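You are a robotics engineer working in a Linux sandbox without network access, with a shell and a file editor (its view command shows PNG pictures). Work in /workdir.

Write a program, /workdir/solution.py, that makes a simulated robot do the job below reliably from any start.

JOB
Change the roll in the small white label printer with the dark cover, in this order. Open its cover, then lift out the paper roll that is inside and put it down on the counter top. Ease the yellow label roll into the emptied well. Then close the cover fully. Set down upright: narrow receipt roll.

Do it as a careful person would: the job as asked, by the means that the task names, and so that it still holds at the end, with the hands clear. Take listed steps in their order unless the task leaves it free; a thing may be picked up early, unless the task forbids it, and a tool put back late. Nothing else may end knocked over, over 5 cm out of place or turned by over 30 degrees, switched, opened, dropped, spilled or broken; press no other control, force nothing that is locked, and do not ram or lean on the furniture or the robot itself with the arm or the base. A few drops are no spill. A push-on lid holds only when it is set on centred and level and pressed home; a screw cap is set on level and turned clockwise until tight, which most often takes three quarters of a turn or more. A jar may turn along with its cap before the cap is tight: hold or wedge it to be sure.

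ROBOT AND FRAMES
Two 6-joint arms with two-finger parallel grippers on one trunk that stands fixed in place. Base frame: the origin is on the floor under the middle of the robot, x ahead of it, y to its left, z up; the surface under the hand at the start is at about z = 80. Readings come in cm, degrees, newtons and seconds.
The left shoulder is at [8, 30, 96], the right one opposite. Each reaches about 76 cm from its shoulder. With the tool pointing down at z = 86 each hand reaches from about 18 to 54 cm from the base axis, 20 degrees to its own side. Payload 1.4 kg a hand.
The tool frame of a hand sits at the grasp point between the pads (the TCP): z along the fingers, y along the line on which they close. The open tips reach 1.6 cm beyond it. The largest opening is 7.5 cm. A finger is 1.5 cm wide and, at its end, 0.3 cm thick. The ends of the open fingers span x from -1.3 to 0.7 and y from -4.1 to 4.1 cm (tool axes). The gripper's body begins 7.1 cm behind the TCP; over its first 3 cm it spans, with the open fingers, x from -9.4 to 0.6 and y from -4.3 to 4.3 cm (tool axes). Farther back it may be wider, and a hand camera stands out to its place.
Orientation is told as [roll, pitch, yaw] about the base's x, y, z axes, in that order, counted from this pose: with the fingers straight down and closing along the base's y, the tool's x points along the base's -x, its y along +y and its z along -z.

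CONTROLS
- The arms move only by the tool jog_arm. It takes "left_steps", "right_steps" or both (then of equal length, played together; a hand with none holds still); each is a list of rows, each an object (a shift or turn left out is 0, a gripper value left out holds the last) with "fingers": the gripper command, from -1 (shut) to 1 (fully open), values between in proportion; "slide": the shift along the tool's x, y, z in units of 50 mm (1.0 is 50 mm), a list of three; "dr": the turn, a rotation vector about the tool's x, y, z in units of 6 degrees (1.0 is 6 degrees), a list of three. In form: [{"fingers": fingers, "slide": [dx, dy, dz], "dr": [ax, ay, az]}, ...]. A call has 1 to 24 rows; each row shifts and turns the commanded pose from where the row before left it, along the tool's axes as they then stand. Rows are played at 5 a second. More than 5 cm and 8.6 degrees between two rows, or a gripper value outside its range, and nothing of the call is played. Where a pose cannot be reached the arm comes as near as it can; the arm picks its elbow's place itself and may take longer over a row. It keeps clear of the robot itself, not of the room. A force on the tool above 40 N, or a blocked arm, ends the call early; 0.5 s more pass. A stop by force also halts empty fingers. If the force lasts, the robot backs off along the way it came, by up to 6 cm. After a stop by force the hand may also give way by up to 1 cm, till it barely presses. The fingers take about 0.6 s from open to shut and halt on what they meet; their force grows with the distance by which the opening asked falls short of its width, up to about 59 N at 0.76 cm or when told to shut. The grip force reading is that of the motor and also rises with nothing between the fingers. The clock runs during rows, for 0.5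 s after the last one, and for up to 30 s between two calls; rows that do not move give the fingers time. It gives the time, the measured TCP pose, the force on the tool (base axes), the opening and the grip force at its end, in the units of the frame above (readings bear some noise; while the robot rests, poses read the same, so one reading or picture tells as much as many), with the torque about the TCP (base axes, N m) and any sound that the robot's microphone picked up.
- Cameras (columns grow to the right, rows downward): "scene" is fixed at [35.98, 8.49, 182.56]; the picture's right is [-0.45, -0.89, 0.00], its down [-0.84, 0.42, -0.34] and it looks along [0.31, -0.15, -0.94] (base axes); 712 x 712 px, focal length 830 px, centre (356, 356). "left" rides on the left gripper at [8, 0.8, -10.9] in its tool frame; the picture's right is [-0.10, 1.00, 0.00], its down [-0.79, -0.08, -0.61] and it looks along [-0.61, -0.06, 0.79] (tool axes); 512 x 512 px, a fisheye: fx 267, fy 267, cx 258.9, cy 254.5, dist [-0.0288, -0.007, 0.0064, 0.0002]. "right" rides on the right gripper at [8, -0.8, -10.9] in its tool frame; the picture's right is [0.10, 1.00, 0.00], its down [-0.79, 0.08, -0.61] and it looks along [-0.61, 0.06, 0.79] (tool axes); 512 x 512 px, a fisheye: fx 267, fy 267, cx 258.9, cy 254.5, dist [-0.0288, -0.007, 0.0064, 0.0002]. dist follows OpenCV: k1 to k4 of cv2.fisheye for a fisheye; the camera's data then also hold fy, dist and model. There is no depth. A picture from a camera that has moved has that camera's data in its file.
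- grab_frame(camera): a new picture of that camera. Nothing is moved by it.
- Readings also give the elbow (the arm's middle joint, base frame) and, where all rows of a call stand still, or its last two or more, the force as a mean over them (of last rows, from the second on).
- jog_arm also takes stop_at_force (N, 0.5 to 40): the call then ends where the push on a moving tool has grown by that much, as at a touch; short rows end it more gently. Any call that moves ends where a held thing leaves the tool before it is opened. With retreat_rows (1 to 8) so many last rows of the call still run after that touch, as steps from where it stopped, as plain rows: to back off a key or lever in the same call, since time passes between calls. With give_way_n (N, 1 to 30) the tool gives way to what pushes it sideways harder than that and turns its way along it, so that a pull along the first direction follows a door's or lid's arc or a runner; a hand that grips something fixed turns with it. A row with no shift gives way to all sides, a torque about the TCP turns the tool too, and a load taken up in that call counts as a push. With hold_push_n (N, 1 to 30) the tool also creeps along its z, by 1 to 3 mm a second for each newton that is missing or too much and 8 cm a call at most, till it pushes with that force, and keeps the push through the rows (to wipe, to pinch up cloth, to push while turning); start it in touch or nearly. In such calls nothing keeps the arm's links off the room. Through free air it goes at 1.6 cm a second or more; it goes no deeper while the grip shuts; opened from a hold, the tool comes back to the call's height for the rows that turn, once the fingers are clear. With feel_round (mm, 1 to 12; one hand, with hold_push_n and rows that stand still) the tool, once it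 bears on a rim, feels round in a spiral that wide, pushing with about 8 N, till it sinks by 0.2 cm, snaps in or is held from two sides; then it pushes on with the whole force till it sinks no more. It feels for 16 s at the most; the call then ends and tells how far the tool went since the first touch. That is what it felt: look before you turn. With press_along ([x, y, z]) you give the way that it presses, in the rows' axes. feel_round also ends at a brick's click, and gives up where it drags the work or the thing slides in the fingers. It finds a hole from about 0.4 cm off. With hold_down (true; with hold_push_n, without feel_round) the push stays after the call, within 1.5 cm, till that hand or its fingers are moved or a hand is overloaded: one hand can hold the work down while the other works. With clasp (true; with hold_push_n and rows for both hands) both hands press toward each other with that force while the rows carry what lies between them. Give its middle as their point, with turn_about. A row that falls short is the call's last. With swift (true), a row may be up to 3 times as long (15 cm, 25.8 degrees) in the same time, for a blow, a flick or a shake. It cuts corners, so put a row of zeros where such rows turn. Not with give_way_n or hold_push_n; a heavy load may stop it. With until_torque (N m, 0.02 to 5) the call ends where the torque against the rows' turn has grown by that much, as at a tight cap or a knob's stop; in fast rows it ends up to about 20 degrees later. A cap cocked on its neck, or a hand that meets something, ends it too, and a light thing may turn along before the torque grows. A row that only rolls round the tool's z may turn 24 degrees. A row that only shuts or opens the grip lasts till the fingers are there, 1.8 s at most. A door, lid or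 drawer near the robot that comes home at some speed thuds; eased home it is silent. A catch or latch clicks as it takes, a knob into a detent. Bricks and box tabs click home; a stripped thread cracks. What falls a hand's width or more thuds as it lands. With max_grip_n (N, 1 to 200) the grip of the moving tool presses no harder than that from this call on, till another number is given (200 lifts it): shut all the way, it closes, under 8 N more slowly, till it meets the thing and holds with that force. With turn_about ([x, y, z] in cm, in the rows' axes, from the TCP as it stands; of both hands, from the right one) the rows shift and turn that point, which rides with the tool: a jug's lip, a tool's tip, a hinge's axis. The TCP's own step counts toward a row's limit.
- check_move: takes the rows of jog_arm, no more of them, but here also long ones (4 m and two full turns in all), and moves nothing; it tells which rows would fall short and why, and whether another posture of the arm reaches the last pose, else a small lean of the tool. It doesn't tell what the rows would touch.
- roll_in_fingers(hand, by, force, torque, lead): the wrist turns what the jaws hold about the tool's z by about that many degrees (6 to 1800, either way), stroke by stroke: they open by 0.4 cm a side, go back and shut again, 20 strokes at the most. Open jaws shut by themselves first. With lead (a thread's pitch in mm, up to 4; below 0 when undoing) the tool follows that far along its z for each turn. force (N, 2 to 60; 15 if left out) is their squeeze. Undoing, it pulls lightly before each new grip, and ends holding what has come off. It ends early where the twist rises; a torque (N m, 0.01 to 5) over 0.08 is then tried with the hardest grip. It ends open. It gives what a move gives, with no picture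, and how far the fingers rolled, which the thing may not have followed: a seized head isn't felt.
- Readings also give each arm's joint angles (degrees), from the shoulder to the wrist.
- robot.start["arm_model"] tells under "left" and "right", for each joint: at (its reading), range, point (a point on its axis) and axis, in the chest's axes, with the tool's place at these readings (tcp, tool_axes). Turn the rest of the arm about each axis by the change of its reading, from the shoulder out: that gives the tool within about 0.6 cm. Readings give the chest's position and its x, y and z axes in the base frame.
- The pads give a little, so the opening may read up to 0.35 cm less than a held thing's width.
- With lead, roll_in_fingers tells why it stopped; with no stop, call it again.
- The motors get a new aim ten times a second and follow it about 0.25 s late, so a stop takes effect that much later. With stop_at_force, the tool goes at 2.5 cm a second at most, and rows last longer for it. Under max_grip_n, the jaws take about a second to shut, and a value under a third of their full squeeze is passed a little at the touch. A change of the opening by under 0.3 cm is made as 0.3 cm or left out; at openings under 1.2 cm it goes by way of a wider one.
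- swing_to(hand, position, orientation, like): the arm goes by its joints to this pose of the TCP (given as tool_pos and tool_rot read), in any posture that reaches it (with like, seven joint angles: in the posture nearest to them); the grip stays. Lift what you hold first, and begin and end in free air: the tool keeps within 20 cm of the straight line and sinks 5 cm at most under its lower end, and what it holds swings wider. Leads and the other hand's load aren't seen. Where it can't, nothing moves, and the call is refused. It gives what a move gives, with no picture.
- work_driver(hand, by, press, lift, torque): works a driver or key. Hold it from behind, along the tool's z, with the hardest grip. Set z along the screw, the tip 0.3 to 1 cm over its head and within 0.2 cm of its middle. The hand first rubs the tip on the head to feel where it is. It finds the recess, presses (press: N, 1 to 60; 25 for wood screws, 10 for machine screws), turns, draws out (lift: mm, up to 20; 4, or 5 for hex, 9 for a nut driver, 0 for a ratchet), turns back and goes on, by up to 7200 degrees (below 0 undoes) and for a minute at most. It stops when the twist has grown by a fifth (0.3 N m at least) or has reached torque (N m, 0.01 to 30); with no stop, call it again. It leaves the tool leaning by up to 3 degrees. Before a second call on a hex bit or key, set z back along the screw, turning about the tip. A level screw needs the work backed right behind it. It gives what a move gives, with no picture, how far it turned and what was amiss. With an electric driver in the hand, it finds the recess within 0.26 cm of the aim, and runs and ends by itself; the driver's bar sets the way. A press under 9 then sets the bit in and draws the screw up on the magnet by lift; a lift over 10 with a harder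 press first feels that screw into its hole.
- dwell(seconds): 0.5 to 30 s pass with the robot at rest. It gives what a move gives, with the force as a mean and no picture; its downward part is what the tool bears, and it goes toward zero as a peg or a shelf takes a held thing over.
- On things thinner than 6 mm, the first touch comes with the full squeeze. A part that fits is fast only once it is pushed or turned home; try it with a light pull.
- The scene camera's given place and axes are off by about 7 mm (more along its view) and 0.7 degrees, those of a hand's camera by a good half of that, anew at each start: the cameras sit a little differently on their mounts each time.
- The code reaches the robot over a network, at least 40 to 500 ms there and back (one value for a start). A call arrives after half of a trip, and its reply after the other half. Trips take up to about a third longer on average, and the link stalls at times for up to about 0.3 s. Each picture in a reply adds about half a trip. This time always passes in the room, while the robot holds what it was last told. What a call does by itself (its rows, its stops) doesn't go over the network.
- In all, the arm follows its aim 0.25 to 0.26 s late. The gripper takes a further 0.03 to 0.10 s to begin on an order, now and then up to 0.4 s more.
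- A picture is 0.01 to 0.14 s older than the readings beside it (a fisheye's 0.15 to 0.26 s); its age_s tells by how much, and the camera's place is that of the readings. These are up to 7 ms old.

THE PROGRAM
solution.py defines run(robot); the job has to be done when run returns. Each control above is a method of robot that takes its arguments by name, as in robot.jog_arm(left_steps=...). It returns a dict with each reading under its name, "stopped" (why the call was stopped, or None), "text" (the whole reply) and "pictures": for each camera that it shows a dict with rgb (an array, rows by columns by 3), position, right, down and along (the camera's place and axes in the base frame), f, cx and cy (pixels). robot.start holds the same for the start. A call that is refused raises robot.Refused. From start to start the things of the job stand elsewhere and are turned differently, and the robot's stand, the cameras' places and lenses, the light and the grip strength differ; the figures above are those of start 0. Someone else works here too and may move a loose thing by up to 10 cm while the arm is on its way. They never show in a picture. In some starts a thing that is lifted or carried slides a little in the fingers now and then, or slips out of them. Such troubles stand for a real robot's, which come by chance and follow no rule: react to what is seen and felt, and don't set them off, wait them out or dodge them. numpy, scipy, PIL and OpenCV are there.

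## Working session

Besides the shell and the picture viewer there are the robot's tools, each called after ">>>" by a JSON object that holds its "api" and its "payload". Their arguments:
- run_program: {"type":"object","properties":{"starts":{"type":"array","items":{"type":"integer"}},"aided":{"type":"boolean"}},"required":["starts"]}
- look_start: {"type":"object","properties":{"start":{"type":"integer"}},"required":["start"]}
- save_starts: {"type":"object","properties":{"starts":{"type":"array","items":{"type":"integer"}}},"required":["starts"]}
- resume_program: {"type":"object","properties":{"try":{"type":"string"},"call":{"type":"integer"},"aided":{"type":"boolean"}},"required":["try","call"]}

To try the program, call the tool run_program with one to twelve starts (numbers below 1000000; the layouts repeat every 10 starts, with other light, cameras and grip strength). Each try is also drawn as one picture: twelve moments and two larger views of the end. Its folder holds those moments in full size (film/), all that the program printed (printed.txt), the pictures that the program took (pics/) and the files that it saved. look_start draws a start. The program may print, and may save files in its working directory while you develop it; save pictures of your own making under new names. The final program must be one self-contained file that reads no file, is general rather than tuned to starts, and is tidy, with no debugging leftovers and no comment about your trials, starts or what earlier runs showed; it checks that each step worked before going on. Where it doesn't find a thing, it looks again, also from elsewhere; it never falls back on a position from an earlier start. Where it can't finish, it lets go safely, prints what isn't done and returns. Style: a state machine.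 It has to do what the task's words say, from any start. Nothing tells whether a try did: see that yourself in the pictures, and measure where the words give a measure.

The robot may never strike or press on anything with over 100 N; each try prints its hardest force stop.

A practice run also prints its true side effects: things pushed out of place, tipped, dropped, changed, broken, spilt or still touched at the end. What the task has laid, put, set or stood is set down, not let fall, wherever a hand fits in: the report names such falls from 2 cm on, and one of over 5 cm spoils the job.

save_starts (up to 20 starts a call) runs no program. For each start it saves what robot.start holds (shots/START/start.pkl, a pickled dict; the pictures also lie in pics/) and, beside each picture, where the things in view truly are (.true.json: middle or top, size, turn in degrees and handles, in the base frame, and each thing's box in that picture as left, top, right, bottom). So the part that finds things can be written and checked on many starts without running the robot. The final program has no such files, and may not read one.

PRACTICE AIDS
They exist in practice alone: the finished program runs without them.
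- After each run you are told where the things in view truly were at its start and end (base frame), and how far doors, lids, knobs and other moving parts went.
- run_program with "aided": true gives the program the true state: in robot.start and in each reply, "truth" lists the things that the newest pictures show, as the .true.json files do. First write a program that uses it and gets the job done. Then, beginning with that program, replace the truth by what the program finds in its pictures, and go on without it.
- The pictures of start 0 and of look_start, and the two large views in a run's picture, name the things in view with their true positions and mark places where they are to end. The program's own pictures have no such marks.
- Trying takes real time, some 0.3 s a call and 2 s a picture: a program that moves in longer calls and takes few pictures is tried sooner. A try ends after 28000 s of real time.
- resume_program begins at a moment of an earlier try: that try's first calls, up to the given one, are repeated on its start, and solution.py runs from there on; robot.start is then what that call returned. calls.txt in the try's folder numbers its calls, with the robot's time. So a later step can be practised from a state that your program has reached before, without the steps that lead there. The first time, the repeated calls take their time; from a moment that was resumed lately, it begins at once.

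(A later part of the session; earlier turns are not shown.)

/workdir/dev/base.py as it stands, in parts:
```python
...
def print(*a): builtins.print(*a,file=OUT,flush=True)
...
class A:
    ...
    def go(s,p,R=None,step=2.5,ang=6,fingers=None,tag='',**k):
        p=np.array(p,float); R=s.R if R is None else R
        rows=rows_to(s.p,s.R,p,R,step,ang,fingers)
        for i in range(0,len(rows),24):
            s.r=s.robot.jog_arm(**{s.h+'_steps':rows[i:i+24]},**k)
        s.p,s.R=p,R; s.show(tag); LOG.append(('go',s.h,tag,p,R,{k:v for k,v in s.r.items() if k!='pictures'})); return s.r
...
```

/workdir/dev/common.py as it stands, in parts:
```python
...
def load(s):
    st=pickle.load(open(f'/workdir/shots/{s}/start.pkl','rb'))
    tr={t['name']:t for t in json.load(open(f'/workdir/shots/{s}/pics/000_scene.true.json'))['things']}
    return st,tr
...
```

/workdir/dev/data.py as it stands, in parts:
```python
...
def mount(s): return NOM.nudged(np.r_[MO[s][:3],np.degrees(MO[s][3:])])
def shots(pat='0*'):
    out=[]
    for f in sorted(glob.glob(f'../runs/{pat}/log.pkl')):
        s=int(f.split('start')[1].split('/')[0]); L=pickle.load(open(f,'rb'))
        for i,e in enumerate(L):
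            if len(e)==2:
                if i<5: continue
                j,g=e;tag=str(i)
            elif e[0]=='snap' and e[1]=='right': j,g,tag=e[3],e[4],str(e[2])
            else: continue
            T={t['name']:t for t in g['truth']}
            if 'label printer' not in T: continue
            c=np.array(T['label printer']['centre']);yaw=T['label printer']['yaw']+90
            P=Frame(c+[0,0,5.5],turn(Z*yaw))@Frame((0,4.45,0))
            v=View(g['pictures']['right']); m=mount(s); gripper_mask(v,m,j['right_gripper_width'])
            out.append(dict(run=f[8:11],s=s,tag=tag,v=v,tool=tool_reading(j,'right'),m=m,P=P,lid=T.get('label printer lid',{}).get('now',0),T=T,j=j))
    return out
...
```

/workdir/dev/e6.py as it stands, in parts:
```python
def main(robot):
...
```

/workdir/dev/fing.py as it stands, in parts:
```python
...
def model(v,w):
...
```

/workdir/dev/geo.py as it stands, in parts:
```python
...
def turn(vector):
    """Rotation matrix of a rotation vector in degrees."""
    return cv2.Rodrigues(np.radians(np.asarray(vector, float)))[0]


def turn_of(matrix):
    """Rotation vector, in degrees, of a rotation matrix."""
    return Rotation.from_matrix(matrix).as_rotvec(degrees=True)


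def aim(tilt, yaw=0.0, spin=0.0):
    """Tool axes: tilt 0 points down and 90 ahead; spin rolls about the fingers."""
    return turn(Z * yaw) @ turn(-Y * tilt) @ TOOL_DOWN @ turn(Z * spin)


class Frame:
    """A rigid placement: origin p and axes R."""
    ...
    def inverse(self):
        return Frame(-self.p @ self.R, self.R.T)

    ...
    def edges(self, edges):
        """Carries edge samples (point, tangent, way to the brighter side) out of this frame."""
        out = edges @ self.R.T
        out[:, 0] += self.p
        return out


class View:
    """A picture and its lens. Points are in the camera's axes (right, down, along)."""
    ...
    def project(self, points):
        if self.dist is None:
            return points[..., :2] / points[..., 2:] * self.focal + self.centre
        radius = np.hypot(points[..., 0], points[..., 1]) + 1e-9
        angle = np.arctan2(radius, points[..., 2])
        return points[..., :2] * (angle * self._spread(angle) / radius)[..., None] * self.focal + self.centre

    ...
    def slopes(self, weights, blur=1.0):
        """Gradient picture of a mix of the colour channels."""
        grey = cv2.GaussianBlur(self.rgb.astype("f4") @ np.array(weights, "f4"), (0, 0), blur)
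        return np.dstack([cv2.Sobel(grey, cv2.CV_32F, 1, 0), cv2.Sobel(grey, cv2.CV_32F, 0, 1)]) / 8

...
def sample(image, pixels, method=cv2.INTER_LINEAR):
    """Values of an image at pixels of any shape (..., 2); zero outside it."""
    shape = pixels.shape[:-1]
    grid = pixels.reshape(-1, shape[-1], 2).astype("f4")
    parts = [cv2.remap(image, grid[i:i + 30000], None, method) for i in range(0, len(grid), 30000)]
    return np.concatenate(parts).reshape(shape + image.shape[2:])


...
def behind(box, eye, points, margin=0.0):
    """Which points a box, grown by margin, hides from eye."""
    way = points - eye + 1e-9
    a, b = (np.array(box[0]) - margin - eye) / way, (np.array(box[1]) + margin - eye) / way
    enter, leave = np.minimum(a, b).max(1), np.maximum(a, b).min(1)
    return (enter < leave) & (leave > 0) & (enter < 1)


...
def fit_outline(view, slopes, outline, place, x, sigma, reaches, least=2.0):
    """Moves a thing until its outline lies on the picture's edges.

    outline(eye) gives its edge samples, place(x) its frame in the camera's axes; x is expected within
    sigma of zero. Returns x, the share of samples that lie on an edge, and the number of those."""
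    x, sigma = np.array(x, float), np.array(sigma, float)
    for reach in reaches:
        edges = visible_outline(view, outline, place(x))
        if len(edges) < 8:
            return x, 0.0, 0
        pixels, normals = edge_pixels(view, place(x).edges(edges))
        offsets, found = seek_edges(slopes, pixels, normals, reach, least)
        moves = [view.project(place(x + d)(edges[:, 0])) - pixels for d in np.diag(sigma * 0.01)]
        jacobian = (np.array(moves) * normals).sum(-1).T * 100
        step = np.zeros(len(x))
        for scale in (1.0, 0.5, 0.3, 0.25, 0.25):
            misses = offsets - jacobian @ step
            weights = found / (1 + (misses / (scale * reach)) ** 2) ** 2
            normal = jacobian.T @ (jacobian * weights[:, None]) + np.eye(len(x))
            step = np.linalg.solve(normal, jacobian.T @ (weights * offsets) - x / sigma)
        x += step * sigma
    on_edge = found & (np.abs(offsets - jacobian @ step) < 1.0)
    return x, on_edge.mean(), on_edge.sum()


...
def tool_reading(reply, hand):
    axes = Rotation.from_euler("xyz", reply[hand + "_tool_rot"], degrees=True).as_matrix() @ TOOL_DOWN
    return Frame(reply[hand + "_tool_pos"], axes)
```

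View /tmp/a.png

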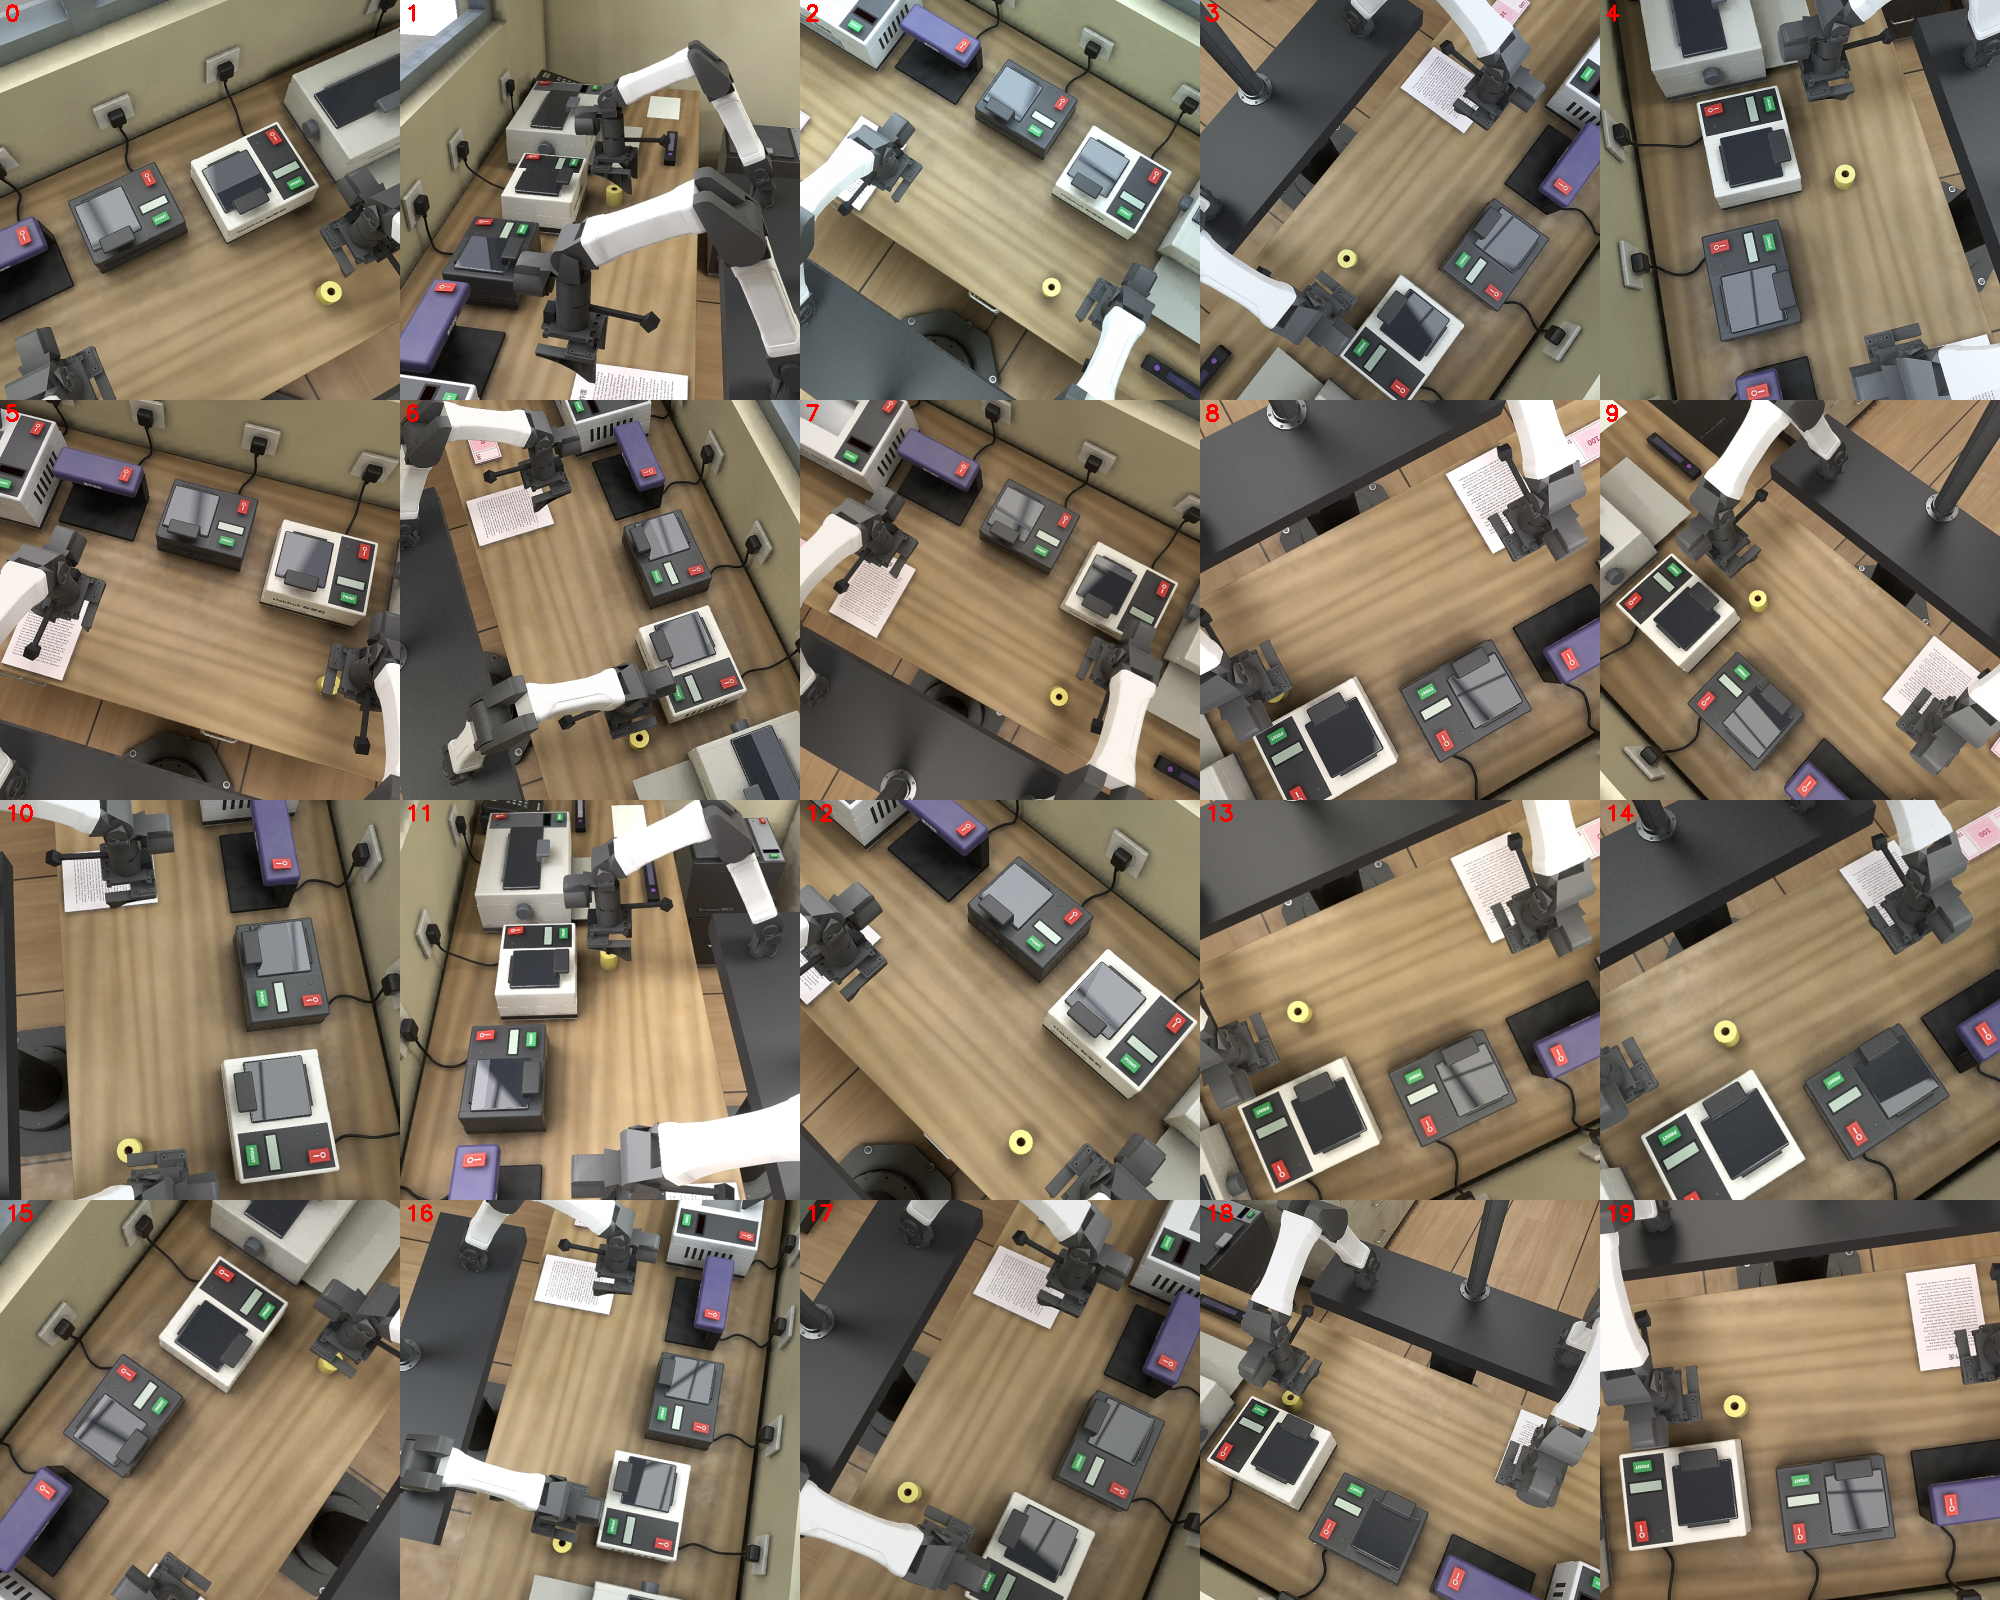

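```bash
cd /workdir/dev; python -c "
import pickle;print({k:round(float(v),2) for k,v in pickle.load(open('par.pkl','rb')).items()}['rim'])"; cat > t4.py <<'E'
from data import *
class Chain:
    def __init__(self, model, chest):
        self.zero = np.array(model["at"], float)
        self.limits = np.array(model["range"], float).T
        self.points, self.axes = chest(model["point"]), np.array(model["axis"]) @ chest.R.T
        self.tool = chest @ Frame(model["tcp"], np.array(model["tool_axes"]).T)
    def forward(self, angles):
        link, points, axes = Frame(), [], []
        for point, axis, angle in zip(self.points, self.axes, angles - self.zero):
            points.append(link(point)); axes.append(link.R @ axis)
            swing = turn(axis * angle)
            link = link @ Frame(point - swing @ point, swing)
        return link @ self.tool, np.array(points), np.array(axes)
    def solve(self, goal, angles):
        angles = np.array(angles, float)
        for _ in range(40):
            tool, points, axes = self.forward(angles)
            miss = np.r_[goal.p - tool.p, 0.3 * turn_of(goal.R @ tool.R.T)]
            if np.linalg.norm(miss) < 0.01: return angles
            J = np.c_[np.radians(np.cross(axes, tool.p - points)), 0.3 * axes].T
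            step = J.T @ np.linalg.solve(J @ J.T + 1e-4 * np.eye(6), miss)
            angles = np.clip(angles + step * min(1, 20 / np.abs(step).max()), *self.limits)
        return None
st=pickle.load(open('../shots/0/start.pkl','rb'))
C=Chain(st['arm_model']['right'],Frame(st['chest position'],np.array(st['chest axes']).T))
for w in [(62,-20.55),(67,-15.55),(72,-10.55)]:
  yaw=np.degrees(np.arctan2(w[1]+30,w[0]-6))
  for name,dx,dy,z,sp in(('tab',-7.3,0,96,0),('well',0,0,89.5,0),('above',-1,0,97,0),('pre',-4,0,100,0),('push',1.7,0,100.5,90),('top',5,0,106.5,0),('topR',5,-2.5,106.5,0),('top70',3.3,-2.5,106.2,0)):
    out=[]
    for yw in (0,yaw*.6,yaw):
      for tilt in range(10,110,1):
        q=C.solve(Frame((w[0]+dx,w[1]+dy,z),aim(tilt,yw,sp)),[10,40,0,60,20,90,sp])
        if q is not None and q[3]>25: out.append((round(yw),tilt,q.round().astype(int).tolist())); break
    print(w,name,out)
for x in (28,33,38,45):
  print(x,[t for t in range(-50,80,5) if C.solve(Frame((x,-24,82.5),aim(t,10,0)),[10,20,0,110,20,90,0]) is not None])
E
time python t4.py
```

```text
-5.04
(62, -20.55) tab [(0, 16, [11, 56, 0, 26, 83, 93, 11]), (6, 16, [11, 56, 0, 26, 82, 91, 5]), (10, 16, [11, 56, 0, 26, 82, 90, 1])]
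(62, -20.55) well [(0, 26, [10, 63, 0, 28, 63, 94, 9]), (6, 26, [10, 63, 0, 30, 62, 92, 4]), (10, 26, [10, 63, 0, 30, 61, 90, 0])]
(62, -20.55) above [(0, 31, [11, 55, 0, 28, 66, 95, 9]), (6, 31, [10, 54, 0, 30, 65, 92, 4]), (10, 31, [10, 54, 0, 30, 65, 90, 0])]
(62, -20.55) pre [(0, 29, [11, 49, 0, 32, 71, 95, 10]), (6, 28, [11, 52, 0, 26, 74, 92, 4]), (10, 28, [10, 52, 0, 27, 74, 90, 1])]
(62, -20.55) push [(0, 29, [6, 52, 0, 30, 69, 93, 95]), (6, 30, [5, 52, 0, 31, 67, 90, 89]), (10, 30, [4, 55, 0, 26, 70, 87, 85])]
(62, -20.55) top [(0, 55, [11, 49, 0, 31, 46, 99, 6]), (6, 54, [9, 50, 0, 27, 49, 93, 2]), (10, 54, [9, 50, 0, 27, 49, 89, -1])]
(62, -20.55) topR [(0, 54, [8, 49, 0, 30, 48, 96, 5]), (6, 54, [7, 48, 0, 31, 47, 91, 1]), (10, 54, [6, 48, 0, 31, 47, 87, -2])]
(62, -20.55) top70 [(0, 50, [8, 49, 0, 28, 54, 96, 5]), (6, 50, [7, 48, 0, 30, 53, 91, 1]), (10, 50, [6, 48, 0, 29, 53, 87, -2])]
(67, -15.55) tab [(0, 30, [16, 56, 0, 29, 66, 98, 14]), (8, 29, [16, 58, 0, 25, 68, 94, 7]), (13, 29, [15, 57, 0, 26, 68, 91, 2])]
(67, -15.55) well [(0, 40, [15, 65, 0, 30, 46, 100, 12]), (8, 39, [14, 66, 0, 28, 47, 94, 5]), (13, 39, [13, 66, 0, 29, 47, 90, 0])]
(67, -15.55) above [(0, 44, [16, 58, 0, 28, 51, 101, 11]), (8, 43, [14, 59, 0, 26, 52, 94, 5]), (13, 43, [14, 59, 0, 27, 51, 90, 0])]
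(67, -15.55) pre [(0, 41, [16, 54, 0, 27, 59, 101, 12]), (8, 41, [15, 52, 0, 32, 56, 95, 5]), (13, 40, [14, 55, 0, 26, 59, 91, 1])]
(67, -15.55) push [(0, 41, [11, 57, 0, 28, 55, 97, 98]), (8, 42, [9, 57, 0, 29, 52, 91, 91]), (13, 43, [8, 57, 0, 29, 51, 86, 86])]
(67, -15.55) top [(0, 68, [15, 55, 0, 29, 29, 104, 6]), (8, 67, [13, 55, 0, 29, 29, 95, 2]), (13, 67, [12, 54, 0, 30, 29, 89, 0])]
(67, -15.55) topR [(0, 66, [13, 56, 0, 26, 33, 102, 5]), (8, 66, [11, 53, 0, 31, 30, 93, 1]), (13, 66, [9, 53, 0, 31, 30, 87, -2])]
(67, -15.55) top70 [(0, 62, [13, 54, 0, 27, 38, 101, 6]), (8, 62, [11, 51, 0, 32, 35, 93, 1]), (13, 62, [10, 51, 0, 32, 35, 87, -2])]
(72, -10.55) tab [(0, 44, [21, 60, 0, 28, 51, 105, 16]), (10, 43, [20, 58, 0, 30, 49, 97, 7]), (16, 43, [19, 57, 0, 32, 48, 92, 2])]
(72, -10.55) well [(0, 56, [20, 70, 0, 30, 26, 106, 11]), (10, 54, [18, 71, 0, 27, 28, 96, 5]), (16, 54, [16, 70, 0, 29, 27, 90, 0])]
(72, -10.55) above [(0, 59, [20, 63, 0, 28, 31, 107, 11]), (10, 57, [18, 64, 0, 25, 34, 97, 4]), (16, 57, [17, 63, 0, 28, 32, 90, 0])]
(72, -10.55) pre [(0, 55, [21, 59, 0, 27, 41, 107, 12]), (10, 54, [19, 57, 0, 30, 39, 97, 5]), (16, 53, [18, 59, 0, 26, 43, 91, 1])]
(72, -10.55) push [(0, 56, [16, 62, 0, 29, 34, 103, 99]), (10, 57, [13, 62, 0, 30, 31, 93, 92]), (16, 58, [11, 64, 0, 28, 31, 86, 87])]
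(72, -10.55) top [(0, 87, [20, 64, 0, 28, 0, 110, 1]), (10, 84, [17, 64, 0, 27, 5, 97, 1]), (16, 84, [15, 63, 0, 28, 5, 89, 0])]
(72, -10.55) topR [(0, 84, [17, 63, 0, 29, 5, 107, 2]), (10, 82, [14, 62, 0, 29, 7, 95, 1]), (16, 82, [13, 62, 0, 29, 7, 86, -1])]
(72, -10.55) top70 [(0, 78, [17, 60, 0, 29, 14, 107, 4]), (10, 76, [15, 60, 0, 27, 17, 95, 1]), (16, 76, [13, 60, 0, 27, 17, 87, -1])]
28 [-50, -45, -40, -35, -30, -25, -20, -15, -10, -5, 0, 5, 10, 15, 20, 25, 30, 35, 40, 45]
33 [-40, -35, -30, -25, -20, -15, -10, -5, 0, 5, 10, 15, 20, 25, 30, 35, 40, 45, 50, 55]
38 [-30, -25, -20, -15, -10, -5, 0, 5, 10, 15, 20, 25, 30, 35, 40, 45, 50, 55, 60, 65, 70]
45 [-15, -10, -5, 0, 5, 10, 15, 20, 25, 30, 35, 40, 45, 50, 55, 60, 65, 70, 75]
real	0m24.361s
user	0m24.246s
sys	0m0.028s
```

```bash
cd /workdir/dev; cat > t5.py <<'E'
from data import *
def ch(c): c=np.array(c,float)+4; return np.r_[np.log(c[0]/c[1]),np.log(c[2]/c[1]),c[1]]
rows=[];hr=[]
for s in range(40):
    st=pickle.load(open(f'../shots/{s}/start.pkl','rb'));T={t['name']:t for t in json.load(open(f'../shots/{s}/pics/000_scene.true.json'))['things']}
    v=View(st['pictures']['scene']);W=np.array(T['label printer']['centre'])+[0,4.45,5.5]
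    def col(P): return ch(np.median(sample(v.rgb,v.project(v.frame.inverse(np.array(P)))),0))
    y=T.get('yellow label roll')
    img=cv2.GaussianBlur(v.rgb.astype('f4'),(0,0),1.2)+4;u=np.log(img[...,0]/img[...,1]);w=np.log(img[...,2]/img[...,1]);Yl=(-w-2*u)*(u>-.15)*(img[...,1]>50)
    wood=col([W+(a,b,-11) for a in np.arange(-30,-12,2) for b in np.arange(5,30,2)])
    white=col([W+(-8,b,0) for b in np.arange(-4,5,.5)]+[W+(b,-6.2,0) for b in np.arange(-8,8,1)])
    m=np.zeros(Yl.shape,bool)
    if y and 'box' in y: l,t,r,b=y['box'];m[max(0,t-8):b+8,max(0,l-8):r+8]=1
    Yo=cv2.erode(Yl.astype('f4'),np.ones((7,7),'u1'))
    print(s,'wood',wood,'white',white,'Y in',Yo[m].max().round(2) if m.any() else None,'out',Yo[~m].max().round(2),np.round(np.array(y['centre'][:2])-W[:2],1) if y and s<10 else '')
    v=View(st['pictures']['right']);img=cv2.GaussianBlur(v.rgb.astype('f4'),(0,0),1.2)+4
    hr.append(ch(np.median(img[60:160,150:360].reshape(-1,3),0)))
print(np.percentile(hr,[0,10,50,90,100],axis=0))
E
python t5.py
```

```text
0 wood [  0.13  -0.26 151.  ] white [ -0.    -0.05 229.  ] Y in 0.46 out 0.29 [-28.6  -7.6]
1 wood [  0.14  -0.28 161.  ] white [  0.03  -0.09 156.5 ] Y in 0.44 out 0.26 [-17.3 -11. ]
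2 wood [  0.05  -0.19 185.  ] white [ -0.06  -0.04 204.5 ] Y in 0.32 out 0.31 [-29.2  -5.8]
3 wood [  0.11  -0.22 149.  ] white [ -0.01  -0.04 144.  ] Y in 0.42 out 0.3 [-21.5   1.4]
4 wood [  0.1   -0.22 147.  ] white [-0.05  0.05 75.  ] Y in 0.47 out 0.32 [-19.    5.8]
5 wood [  0.17  -0.25 154.  ] white [  0.05  -0.08 192.5 ] Y in 0.38 out 0.18 [-23.7 -12.6]
6 wood [  0.16  -0.26 148.  ] white [  0.02  -0.05 178.  ] Y in 0.4 out 0.17 [-16.8 -16.3]
7 wood [  0.18  -0.3  144.  ] white [ 0.03 -0.09 71.5 ] Y in 0.39 out 0.24 [-29.1  -3.6]
8 wood [  0.17  -0.26 161.  ] white [ 0.16 -0.24 91.  ] Y in 0.33 out 0.23 [-14.4  -9.6]
9 wood [  0.16  -0.27 157.  ] white [ 0.2  -0.34 59.  ] Y in 0.45 out 0.25 [-15.6   6.4]
10 wood [  0.13  -0.26 151.  ] white [-0.01 -0.01 94.5 ] Y in 0.44 out 0.27 
11 wood [  0.16  -0.27 188.  ] white [  0.03  -0.07 181.5 ] Y in 0.42 out 0.24 
12 wood [  0.13  -0.25 161.  ] white [  0.01  -0.04 211.  ] Y in 0.43 out 0.24 
13 wood [  0.16  -0.3  160.  ] white [  0.03  -0.09 227.  ] Y in 0.44 out 0.27 
14 wood [  0.13  -0.28 149.  ] white [ -0.01  -0.03 207.5 ] Y in 0.45 out 0.29 
15 wood [  0.14  -0.26 156.  ] white [  0.02  -0.05 181.5 ] Y in 0.42 out 0.25 
16 wood [  0.13  -0.25 169.  ] white [-0.04  0.01 99.5 ] Y in 0.43 out 0.25 
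17 wood [  0.14  -0.27 142.  ] white [  0.    -0.06 196.  ] Y in 0.44 out 0.29 
18 wood [  0.14  -0.24 166.  ] white [ 0.  0. 79.] Y in 0.47 out 0.27 
19 wood [  0.17  -0.26 156.  ] white [ 0.02 -0.01 70.  ] Y in 0.39 out 0.23 
20 wood [  0.13  -0.23 149.  ] white [-0.01  0.03 75.  ] Y in 0.45 out 0.28 
21 wood [  0.14  -0.28 155.  ] white [ -0.01  -0.04 183.  ] Y in 0.38 out 0.34 
22 wood [  0.15  -0.31 143.  ] white [  0.01  -0.08 203.5 ] Y in 0.45 out 0.31 
23 wood [  0.13  -0.24 167.  ] white [  0.    -0.03 167.5 ] Y in 0.38 out 0.27 
24 wood [  0.12  -0.26 158.  ] white [ -0.02  -0.03 206.  ] Y in 0.4 out 0.3 
25 wood [  0.13  -0.26 150.  ] white [-0.03  0.01 79.  ] Y in 0.5 out 0.31 
26 wood [  0.11  -0.25 151.  ] white [ -0.    -0.09 130.5 ] Y in 0.45 out 0.27 
27 wood [  0.11  -0.22 156.  ] white [ -0.02  -0.04 148.  ] Y in 0.45 out 0.25 
28 wood [  0.16  -0.27 160.  ] white [  0.03  -0.06 226.  ] Y in 0.4 out 0.25 
29 wood [  0.11  -0.25 165.  ] white [ 0.    0.01 57.5 ] Y in 0.44 out 0.31 
30 wood [  0.13  -0.23 163.  ] white [ -0.    -0.04 250.  ] Y in 0.46 out 0.23 
31 wood [  0.17  -0.29 132.  ] white [ 0.14 -0.04 61.  ] Y in 0.46 out 0.25 
32 wood [  0.14  -0.28 138.  ] white [  0.01  -0.08 201.  ] Y in 0.44 out 0.31 
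33 wood [  0.15  -0.25 129.  ] white [  0.01  -0.05 173.  ] Y in 0.4 out 0.2 
34 wood [  0.1   -0.25 156.  ] white [ -0.03  -0.05 159.  ] Y in 0.44 out 0.33 
35 wood [  0.12  -0.24 152.  ] white [  0.    -0.07 149.  ] Y in 0.47 out 0.3 
36 wood [  0.18  -0.29 154.  ] white [  0.05  -0.1  170.  ] Y in 0.37 out 0.25 
37 wood [  0.13  -0.24 165.  ] white [ -0.01  -0.03 228.  ] Y in 0.43 out 0.24 
38 wood [  0.1   -0.25 143.  ] white [-0.05  0.02 65.5 ] Y in 0.53 out 0.34 
39 wood [  0.13  -0.25 162.  ] white [  0.    -0.04 214.  ] Y in 0.41 out 0.28 
[[  0.12  -0.31 106.81]
 [  0.14  -0.3  115.55]
 [  0.17  -0.28 127.02]
 [  0.19  -0.26 139.01]
 [  0.24  -0.24 148.56]]
```

```bash
cd /workdir/dev; cat > main.py <<'E'
"""Changes the roll in the small white label printer with the dark cover.

One hand pries the cover open, stands the old roll on the counter, eases the yellow roll into the well,
draws the cover down and presses it home. Things are found by fitting their outlines to the pictures.
The printer also serves as the landmark that tells where the hand truly is.

Lengths are in cm, angles in degrees, forces in N.
"""
import itertools

import cv2
import numpy as np
from scipy.spatial.transform import Rotation

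X, Y, Z = np.eye(3)
COUNTER_Z = 80.0

# The printer's shape. Origin: the middle of the well, level with the top; x to the back, y to the left.
HEIGHT, WELL_DEPTH, WELL_HALF = 11.0, 5.0, 4.4
BODY = np.array([(-9.0, -15.42, -HEIGHT), (9.0, 6.58, 0.0)])
PANEL = np.array([(-8.16, -14.6, 0.05), (8.03, -6.95, 0.05)])
DISPLAY = np.array([(-3.24, -13.75, 0.18), (-1.5, -7.92, 0.18)])
SLOT = np.array([(-9.0, -4.44, -7.61), (-9.0, 4.57, -7.1)])
BAND = np.array([(-9.0, -14.8, -9.95), (-9.0, 5.9, -8.5)])
KEY = np.array([(-7.25, -12.55, 0.0), (-5.15, -9.15, 1.0)])
SWITCH = np.array([(3.7, -13.45, 0.0), (7.3, -11.25, 0.9)])
PLATE = np.array([(-5.46, -5.44, 0.29), (5.56, 5.44, 1.19)])
RISER = np.array([(-5.5, -3.47, 1.2), (-4.9, 3.47, 2.7)])
TAB = np.array([(-7.68, -3.47, 2.7), (-4.96, 3.47, 3.49)])
HINGE = np.array([5.6, 0.0, 0.7])
WALLS = [np.array([(-9.0, BODY[0, 1], -HEIGHT), (-4.8, BODY[1, 1], 0.0)]),
         np.array([BODY[0], (9.0, -4.7, 0.0)]), np.array([(-9.0, 4.7, -HEIGHT), BODY[1]]),
         np.array([(4.7, BODY[0, 1], -HEIGHT), BODY[1]])]
COVER_OPEN = 76.0

ROLL_RADIUS, ROLL_LENGTH, CORE_RADIUS = 2.2, 4.5, 0.72

# The gripper, in the tool's axes. A rib is a finger's (far edge in x, thickness in y) at a given z.
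TOOL_DOWN = np.diag([-1.0, 1.0, -1.0])
FULL_OPENING, FINGER_EDGE = 7.5, 0.7
FINGER_RIBS = ((-1.4, 0.3, 1.65), (-2.9, 0.8, -1.0), (-5.3, 2.3, -4.8), (-6.0, 2.6, -7.0))
TIP = np.array([0.0, 0.0, 1.55])
TIP_CORNER = np.array([FINGER_EDGE, 0.0, 1.55])
JOINT_STIFFNESS = np.array([80.0, 80.0, 80.0, 80.0, 10.0, 10.0, 10.0])  # N m per radian
ROLL_GRIP = 20.0

GREY = (0.3, 0.4, 0.3)


class Setback(Exception):
    """A step did not work out."""


# ---------------------------------------------------------------- geometry

def unit(v):
    return v / (np.linalg.norm(v, axis=-1, keepdims=True) + 1e-12)


def turn(vector):
    """Rotation matrix of a rotation vector."""
    return cv2.Rodrigues(np.radians(np.asarray(vector, float)))[0]


def turn_of(matrix):
    """Rotation vector of a rotation matrix."""
    return np.degrees(Rotation.from_matrix(matrix).as_rotvec())


def aim(tilt, yaw=0.0, spin=0.0):
    """Tool axes: tilt 0 points down and 90 ahead; spin rolls about the fingers."""
    return turn(Z * yaw) @ turn(-Y * tilt) @ TOOL_DOWN @ turn(Z * spin)


def heading(vector):
    return np.degrees(np.arctan2(vector[1], vector[0]))


class Frame:
    """A rigid placement with origin p and axes R. Calling it carries points out of it."""

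    def __init__(self, p=(0, 0, 0), R=np.eye(3)):
        self.p, self.R = np.array(p, float), R

    def __call__(self, points):
        return np.asarray(points, float) @ self.R.T + self.p

    def __matmul__(self, other):
        return Frame(self(other.p), self.R @ other.R)

    def __add__(self, shift):
        return Frame(self.p + shift, self.R)

    @property
    def inverse(self):
        return Frame(-self.p @ self.R, self.R.T)

    def nudged(self, x):
        """Shifted by x[:3] and turned about its origin by x[3:], both in the outer axes."""
        return Frame(self.p + x[:3], turn(x[3:]) @ self.R)

    def nudge_to(self, other):
        return np.r_[other.p - self.p, turn_of(other.R @ self.R.T)]

    def edges(self, edges):
        """Carries edge samples (point, tangent, way to the brighter side) out of this frame."""
        out = edges @ self.R.T
        out[:, 0] += self.p
        return out


def behind(box, eye, points, margin=0.0):
    """Which points a box, grown by margin, hides from eye."""
    way = points - eye + 1e-9
    a, b = (box[0] - margin - eye) / way, (box[1] + margin - eye) / way
    enter, leave = np.minimum(a, b).max(1), np.maximum(a, b).min(1)
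    return (enter < leave) & (leave > 0) & (enter < 1)


def box_distance(box, points):
    """Distance of points from a box, negative inside it."""
    beyond = np.maximum(box[0] - points, points - box[1])
    return np.linalg.norm(np.maximum(beyond, 0), axis=-1) + np.minimum(beyond.max(-1), 0)


def corners(*spans):
    return np.array(list(itertools.product(*spans)), float)


def finger_points(width, side):
    return np.array([(x, side * (width / 2 + y), z)
                     for far, thickness, z in FINGER_RIBS for x in (far, FINGER_EDGE) for y in (0, thickness)])


def cover_frame(angle):
    return Frame(HINGE, turn(Y * angle)) @ Frame(-HINGE)


# ---------------------------------------------------------------- outlines
# An outline is an array of edge samples: a point, the tangent there and the way to the brighter side.

def line(a, b, brighter, count):
    a, b = np.array(a, float), np.array(b, float)
    share = (np.arange(count)[:, None] + 0.5) / count
    return np.stack(np.broadcast_arrays(a + share * (b - a), unit(b - a), np.array(brighter, float)), 1)


def arc(radius, z, start, end, outward, upward, count):
    angles = start + (np.arange(count) + 0.5) / count * (end - start)
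    radial = np.c_[np.cos(angles), np.sin(angles), np.zeros(count)]
    return np.stack([radius * radial + z * Z, np.cross(Z, radial), outward * radial + upward * Z], 1)


def rectangle(box, outward, counts):
    """Outline of a flat box; outward is 1 where its surroundings are brighter, else -1."""
    low, high = box
    i, j = np.flatnonzero(high != low)
    out = []
    for along, across, count in ((i, j, counts[0]), (j, i, counts[1])):
        step, side = np.eye(3)[along] * (high - low), outward * np.eye(3)[across]
        if count:
            out += [line(low, low + step, -side, count), line(high - step, high, side, count)]
    return np.concatenate(out)


def silhouette(box, radius, eye, outward, spacing=1.0):
    """Outline of a box with rounded edges, as seen from eye."""
    inner = box + [[radius], [-radius]]
    facing = np.array([eye < box[0], eye > box[1]])
    out = [np.zeros((0, 3, 3))]
    for along, a, b in itertools.product(range(3), (0, 1), (0, 1)):
        i, j = (along + 1) % 3, (along + 2) % 3
        if facing[a, i] != facing[b, j]:
            ends = inner.copy()
            ends[:, i], ends[:, j] = inner[a, i], inner[b, j]
            normal = unit(np.cross(np.eye(3)[along], ends[0] - eye))
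            normal *= np.sign(normal[i] * (a - 0.5) + normal[j] * (b - 0.5))
            count = int(np.ceil((box[1, along] - box[0, along]) / spacing))
            out.append(line(*(ends + radius * normal), outward * normal, count))
    return np.concatenate(out)


def unhidden(edges, eye, boxes, frame=Frame(), margin=0.15):
    """The edge samples that none of the boxes hides; frame leads into the boxes' axes."""
    hidden = [behind(box, frame(eye), frame(edges[:, 0]), margin) for box in boxes]
    return edges[~np.any(hidden, axis=0)]


def body_outline(eye, cover):
    upper = silhouette(BODY + [(0.14, 0.14, 0), (-0.14, -0.14, 0)], 0.17, eye, -1)
    lower = silhouette(BODY, 0.17, eye, -1)
    out = [upper[(upper[:, 0, 2] > -4.8) & (upper[:, 0, 0] < 8)],
           lower[(np.abs(lower[:, 0, 2] + 6.8) < 1.6) & (lower[:, 0, 0] < 8)]]
    if eye[2] > 1:
        out += [rectangle(PANEL, 1, (16, 10)), rectangle(DISPLAY, -1, (3, 8))]
    if eye[0] < -10:
        out += [rectangle(BAND, 1, (18, 0)), rectangle(SLOT, 1, (10, 1))]
        if eye[2] > 1 and cover > 20:
            out.append(line((-5.04, -4, 0), (-5.04, 4, 0), -X, 9))
    edges = unhidden(np.concatenate(out), eye, (KEY, SWITCH))
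    return unhidden(edges, eye, (PLATE, RISER, TAB), cover_frame(cover).inverse)


def cover_outline(eye, cover):
    """In the cover's own axes. The tab counts only where it does not stand before the dark plate."""
    plate = unhidden(silhouette(PLATE, 0.15, eye, 1, 0.9), eye, (RISER, TAB))
    tab = unhidden(silhouette(TAB, 0.3, eye, 1, 0.65), eye, (RISER, PLATE))
    beyond = np.stack([eye + 3 * (tab[:, 0] - eye)] * 3, 1)
    tab = tab[~(behind(PLATE, eye, beyond[:, 0], 0.15) | behind(RISER, eye, beyond[:, 0], 0.15))]
    return unhidden(np.concatenate([plate, tab]), eye, (BODY,), cover_frame(cover), -0.05)


def printer_outline(eye, cover):
    frame = cover_frame(cover)
    return np.concatenate([body_outline(eye, cover), frame.edges(cover_outline(frame.inverse(eye), cover))])


def roll_outline(eye):
    """About the roll's middle, with z along its core."""
    facing = np.arctan2(eye[1], eye[0])
    half = np.arccos(min(1.0, ROLL_RADIUS / max(np.hypot(eye[0], eye[1]), 1e-6)))
    out = []
    for side in (-1, 1):
        z = side * ROLL_LENGTH / 2
        if side * eye[2] > ROLL_LENGTH / 2:
            out.append(arc(ROLL_RADIUS, z, facing + half, facing + 2 * np.pi - half, -1, 0, 16))
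            if side * (eye[2] - z) > 0.2 * np.linalg.norm(eye):
                out.append(arc(CORE_RADIUS, z, 0, 2 * np.pi, 1, 0, 14))
        elif half > 0.3:
            out.append(arc(ROLL_RADIUS, z, facing - half, facing + half, 0, -side, 12))
        if half > 0.3:
            radial = turn(Z * np.degrees(facing + side * half)) @ X
            out.append(line(ROLL_RADIUS * radial - z * Z, ROLL_RADIUS * radial + z * Z, -radial, 9))
    return np.concatenate(out)


def finger_outline(width):
    out = []
    for side in (-1, 1):
        def at(x, y, z):
            return np.array([x, side * (width / 2 + y), z])
        out += [line(at(0.7, 0.325, 1.3), at(0.7, 0.73, -1.0), side * Y, 10),
                line(at(0.7, 1.03, -1.8), at(0.79, 2.18, -4.8), side * Y, 14),
                line(at(-1.26, 0.09, 1.2), at(-2.8, 0.09, -1.0), -side * Y, 8),
                line(at(-2.8, 0.09, -1.0), at(-3.91, 0.09, -2.8), -side * Y, 8),
                line(at(0.7, 0.13, 1.55), at(0.7, 0.17, 1.55), (0.6, 0, 0.8), 3)]
    return np.concatenate(out)


# ---------------------------------------------------------------- pictures

def sample(image, pixels, method=cv2.INTER_LINEAR):
    """Values of an image at an array of pixels; zero outside it."""
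    shape = pixels.shape[:-1]
    grid = pixels.reshape(-1, shape[-1], 2).astype("f4")
    return cv2.remap(image, grid, None, method).reshape(shape + image.shape[2:])


class View:
    """A picture with its lens and the place of its camera (axes: right, down, along)."""

    def __init__(self, picture):
        self.rgb = picture["rgb"].astype("f4")
        u, _, vt = np.linalg.svd(np.array([picture[k] for k in ("right", "down", "along")], float).T)
        self.frame = Frame(picture["position"], u @ vt)
        self.focal = np.array([picture["f"], picture.get("fy", picture["f"])], float)
        self.centre = np.array([picture["cx"], picture["cy"]], float)
        self.dist = picture["dist"] if picture.get("model") == "fisheye" else None
        self.free = np.pad(np.ones(np.array(self.rgb.shape[:2]) - 4, np.uint8), 2)
        if self.dist is not None:
            rows, columns = np.indices(self.free.shape)
            self.free[np.hypot(columns - self.centre[0], rows - self.centre[1]) > 1.04 * self.focal[0]] = 0

    def _spread(self, angle):
        return 1 + sum(k * angle ** (2 * i + 2) for i, k in enumerate(self.dist))

    def project(self, points):
        """Pixels of points given in the camera's axes."""
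        if self.dist is None:
            return points[..., :2] / np.maximum(points[..., 2:], 0.1) * self.focal + self.centre
        radius = np.hypot(points[..., 0], points[..., 1]) + 1e-9
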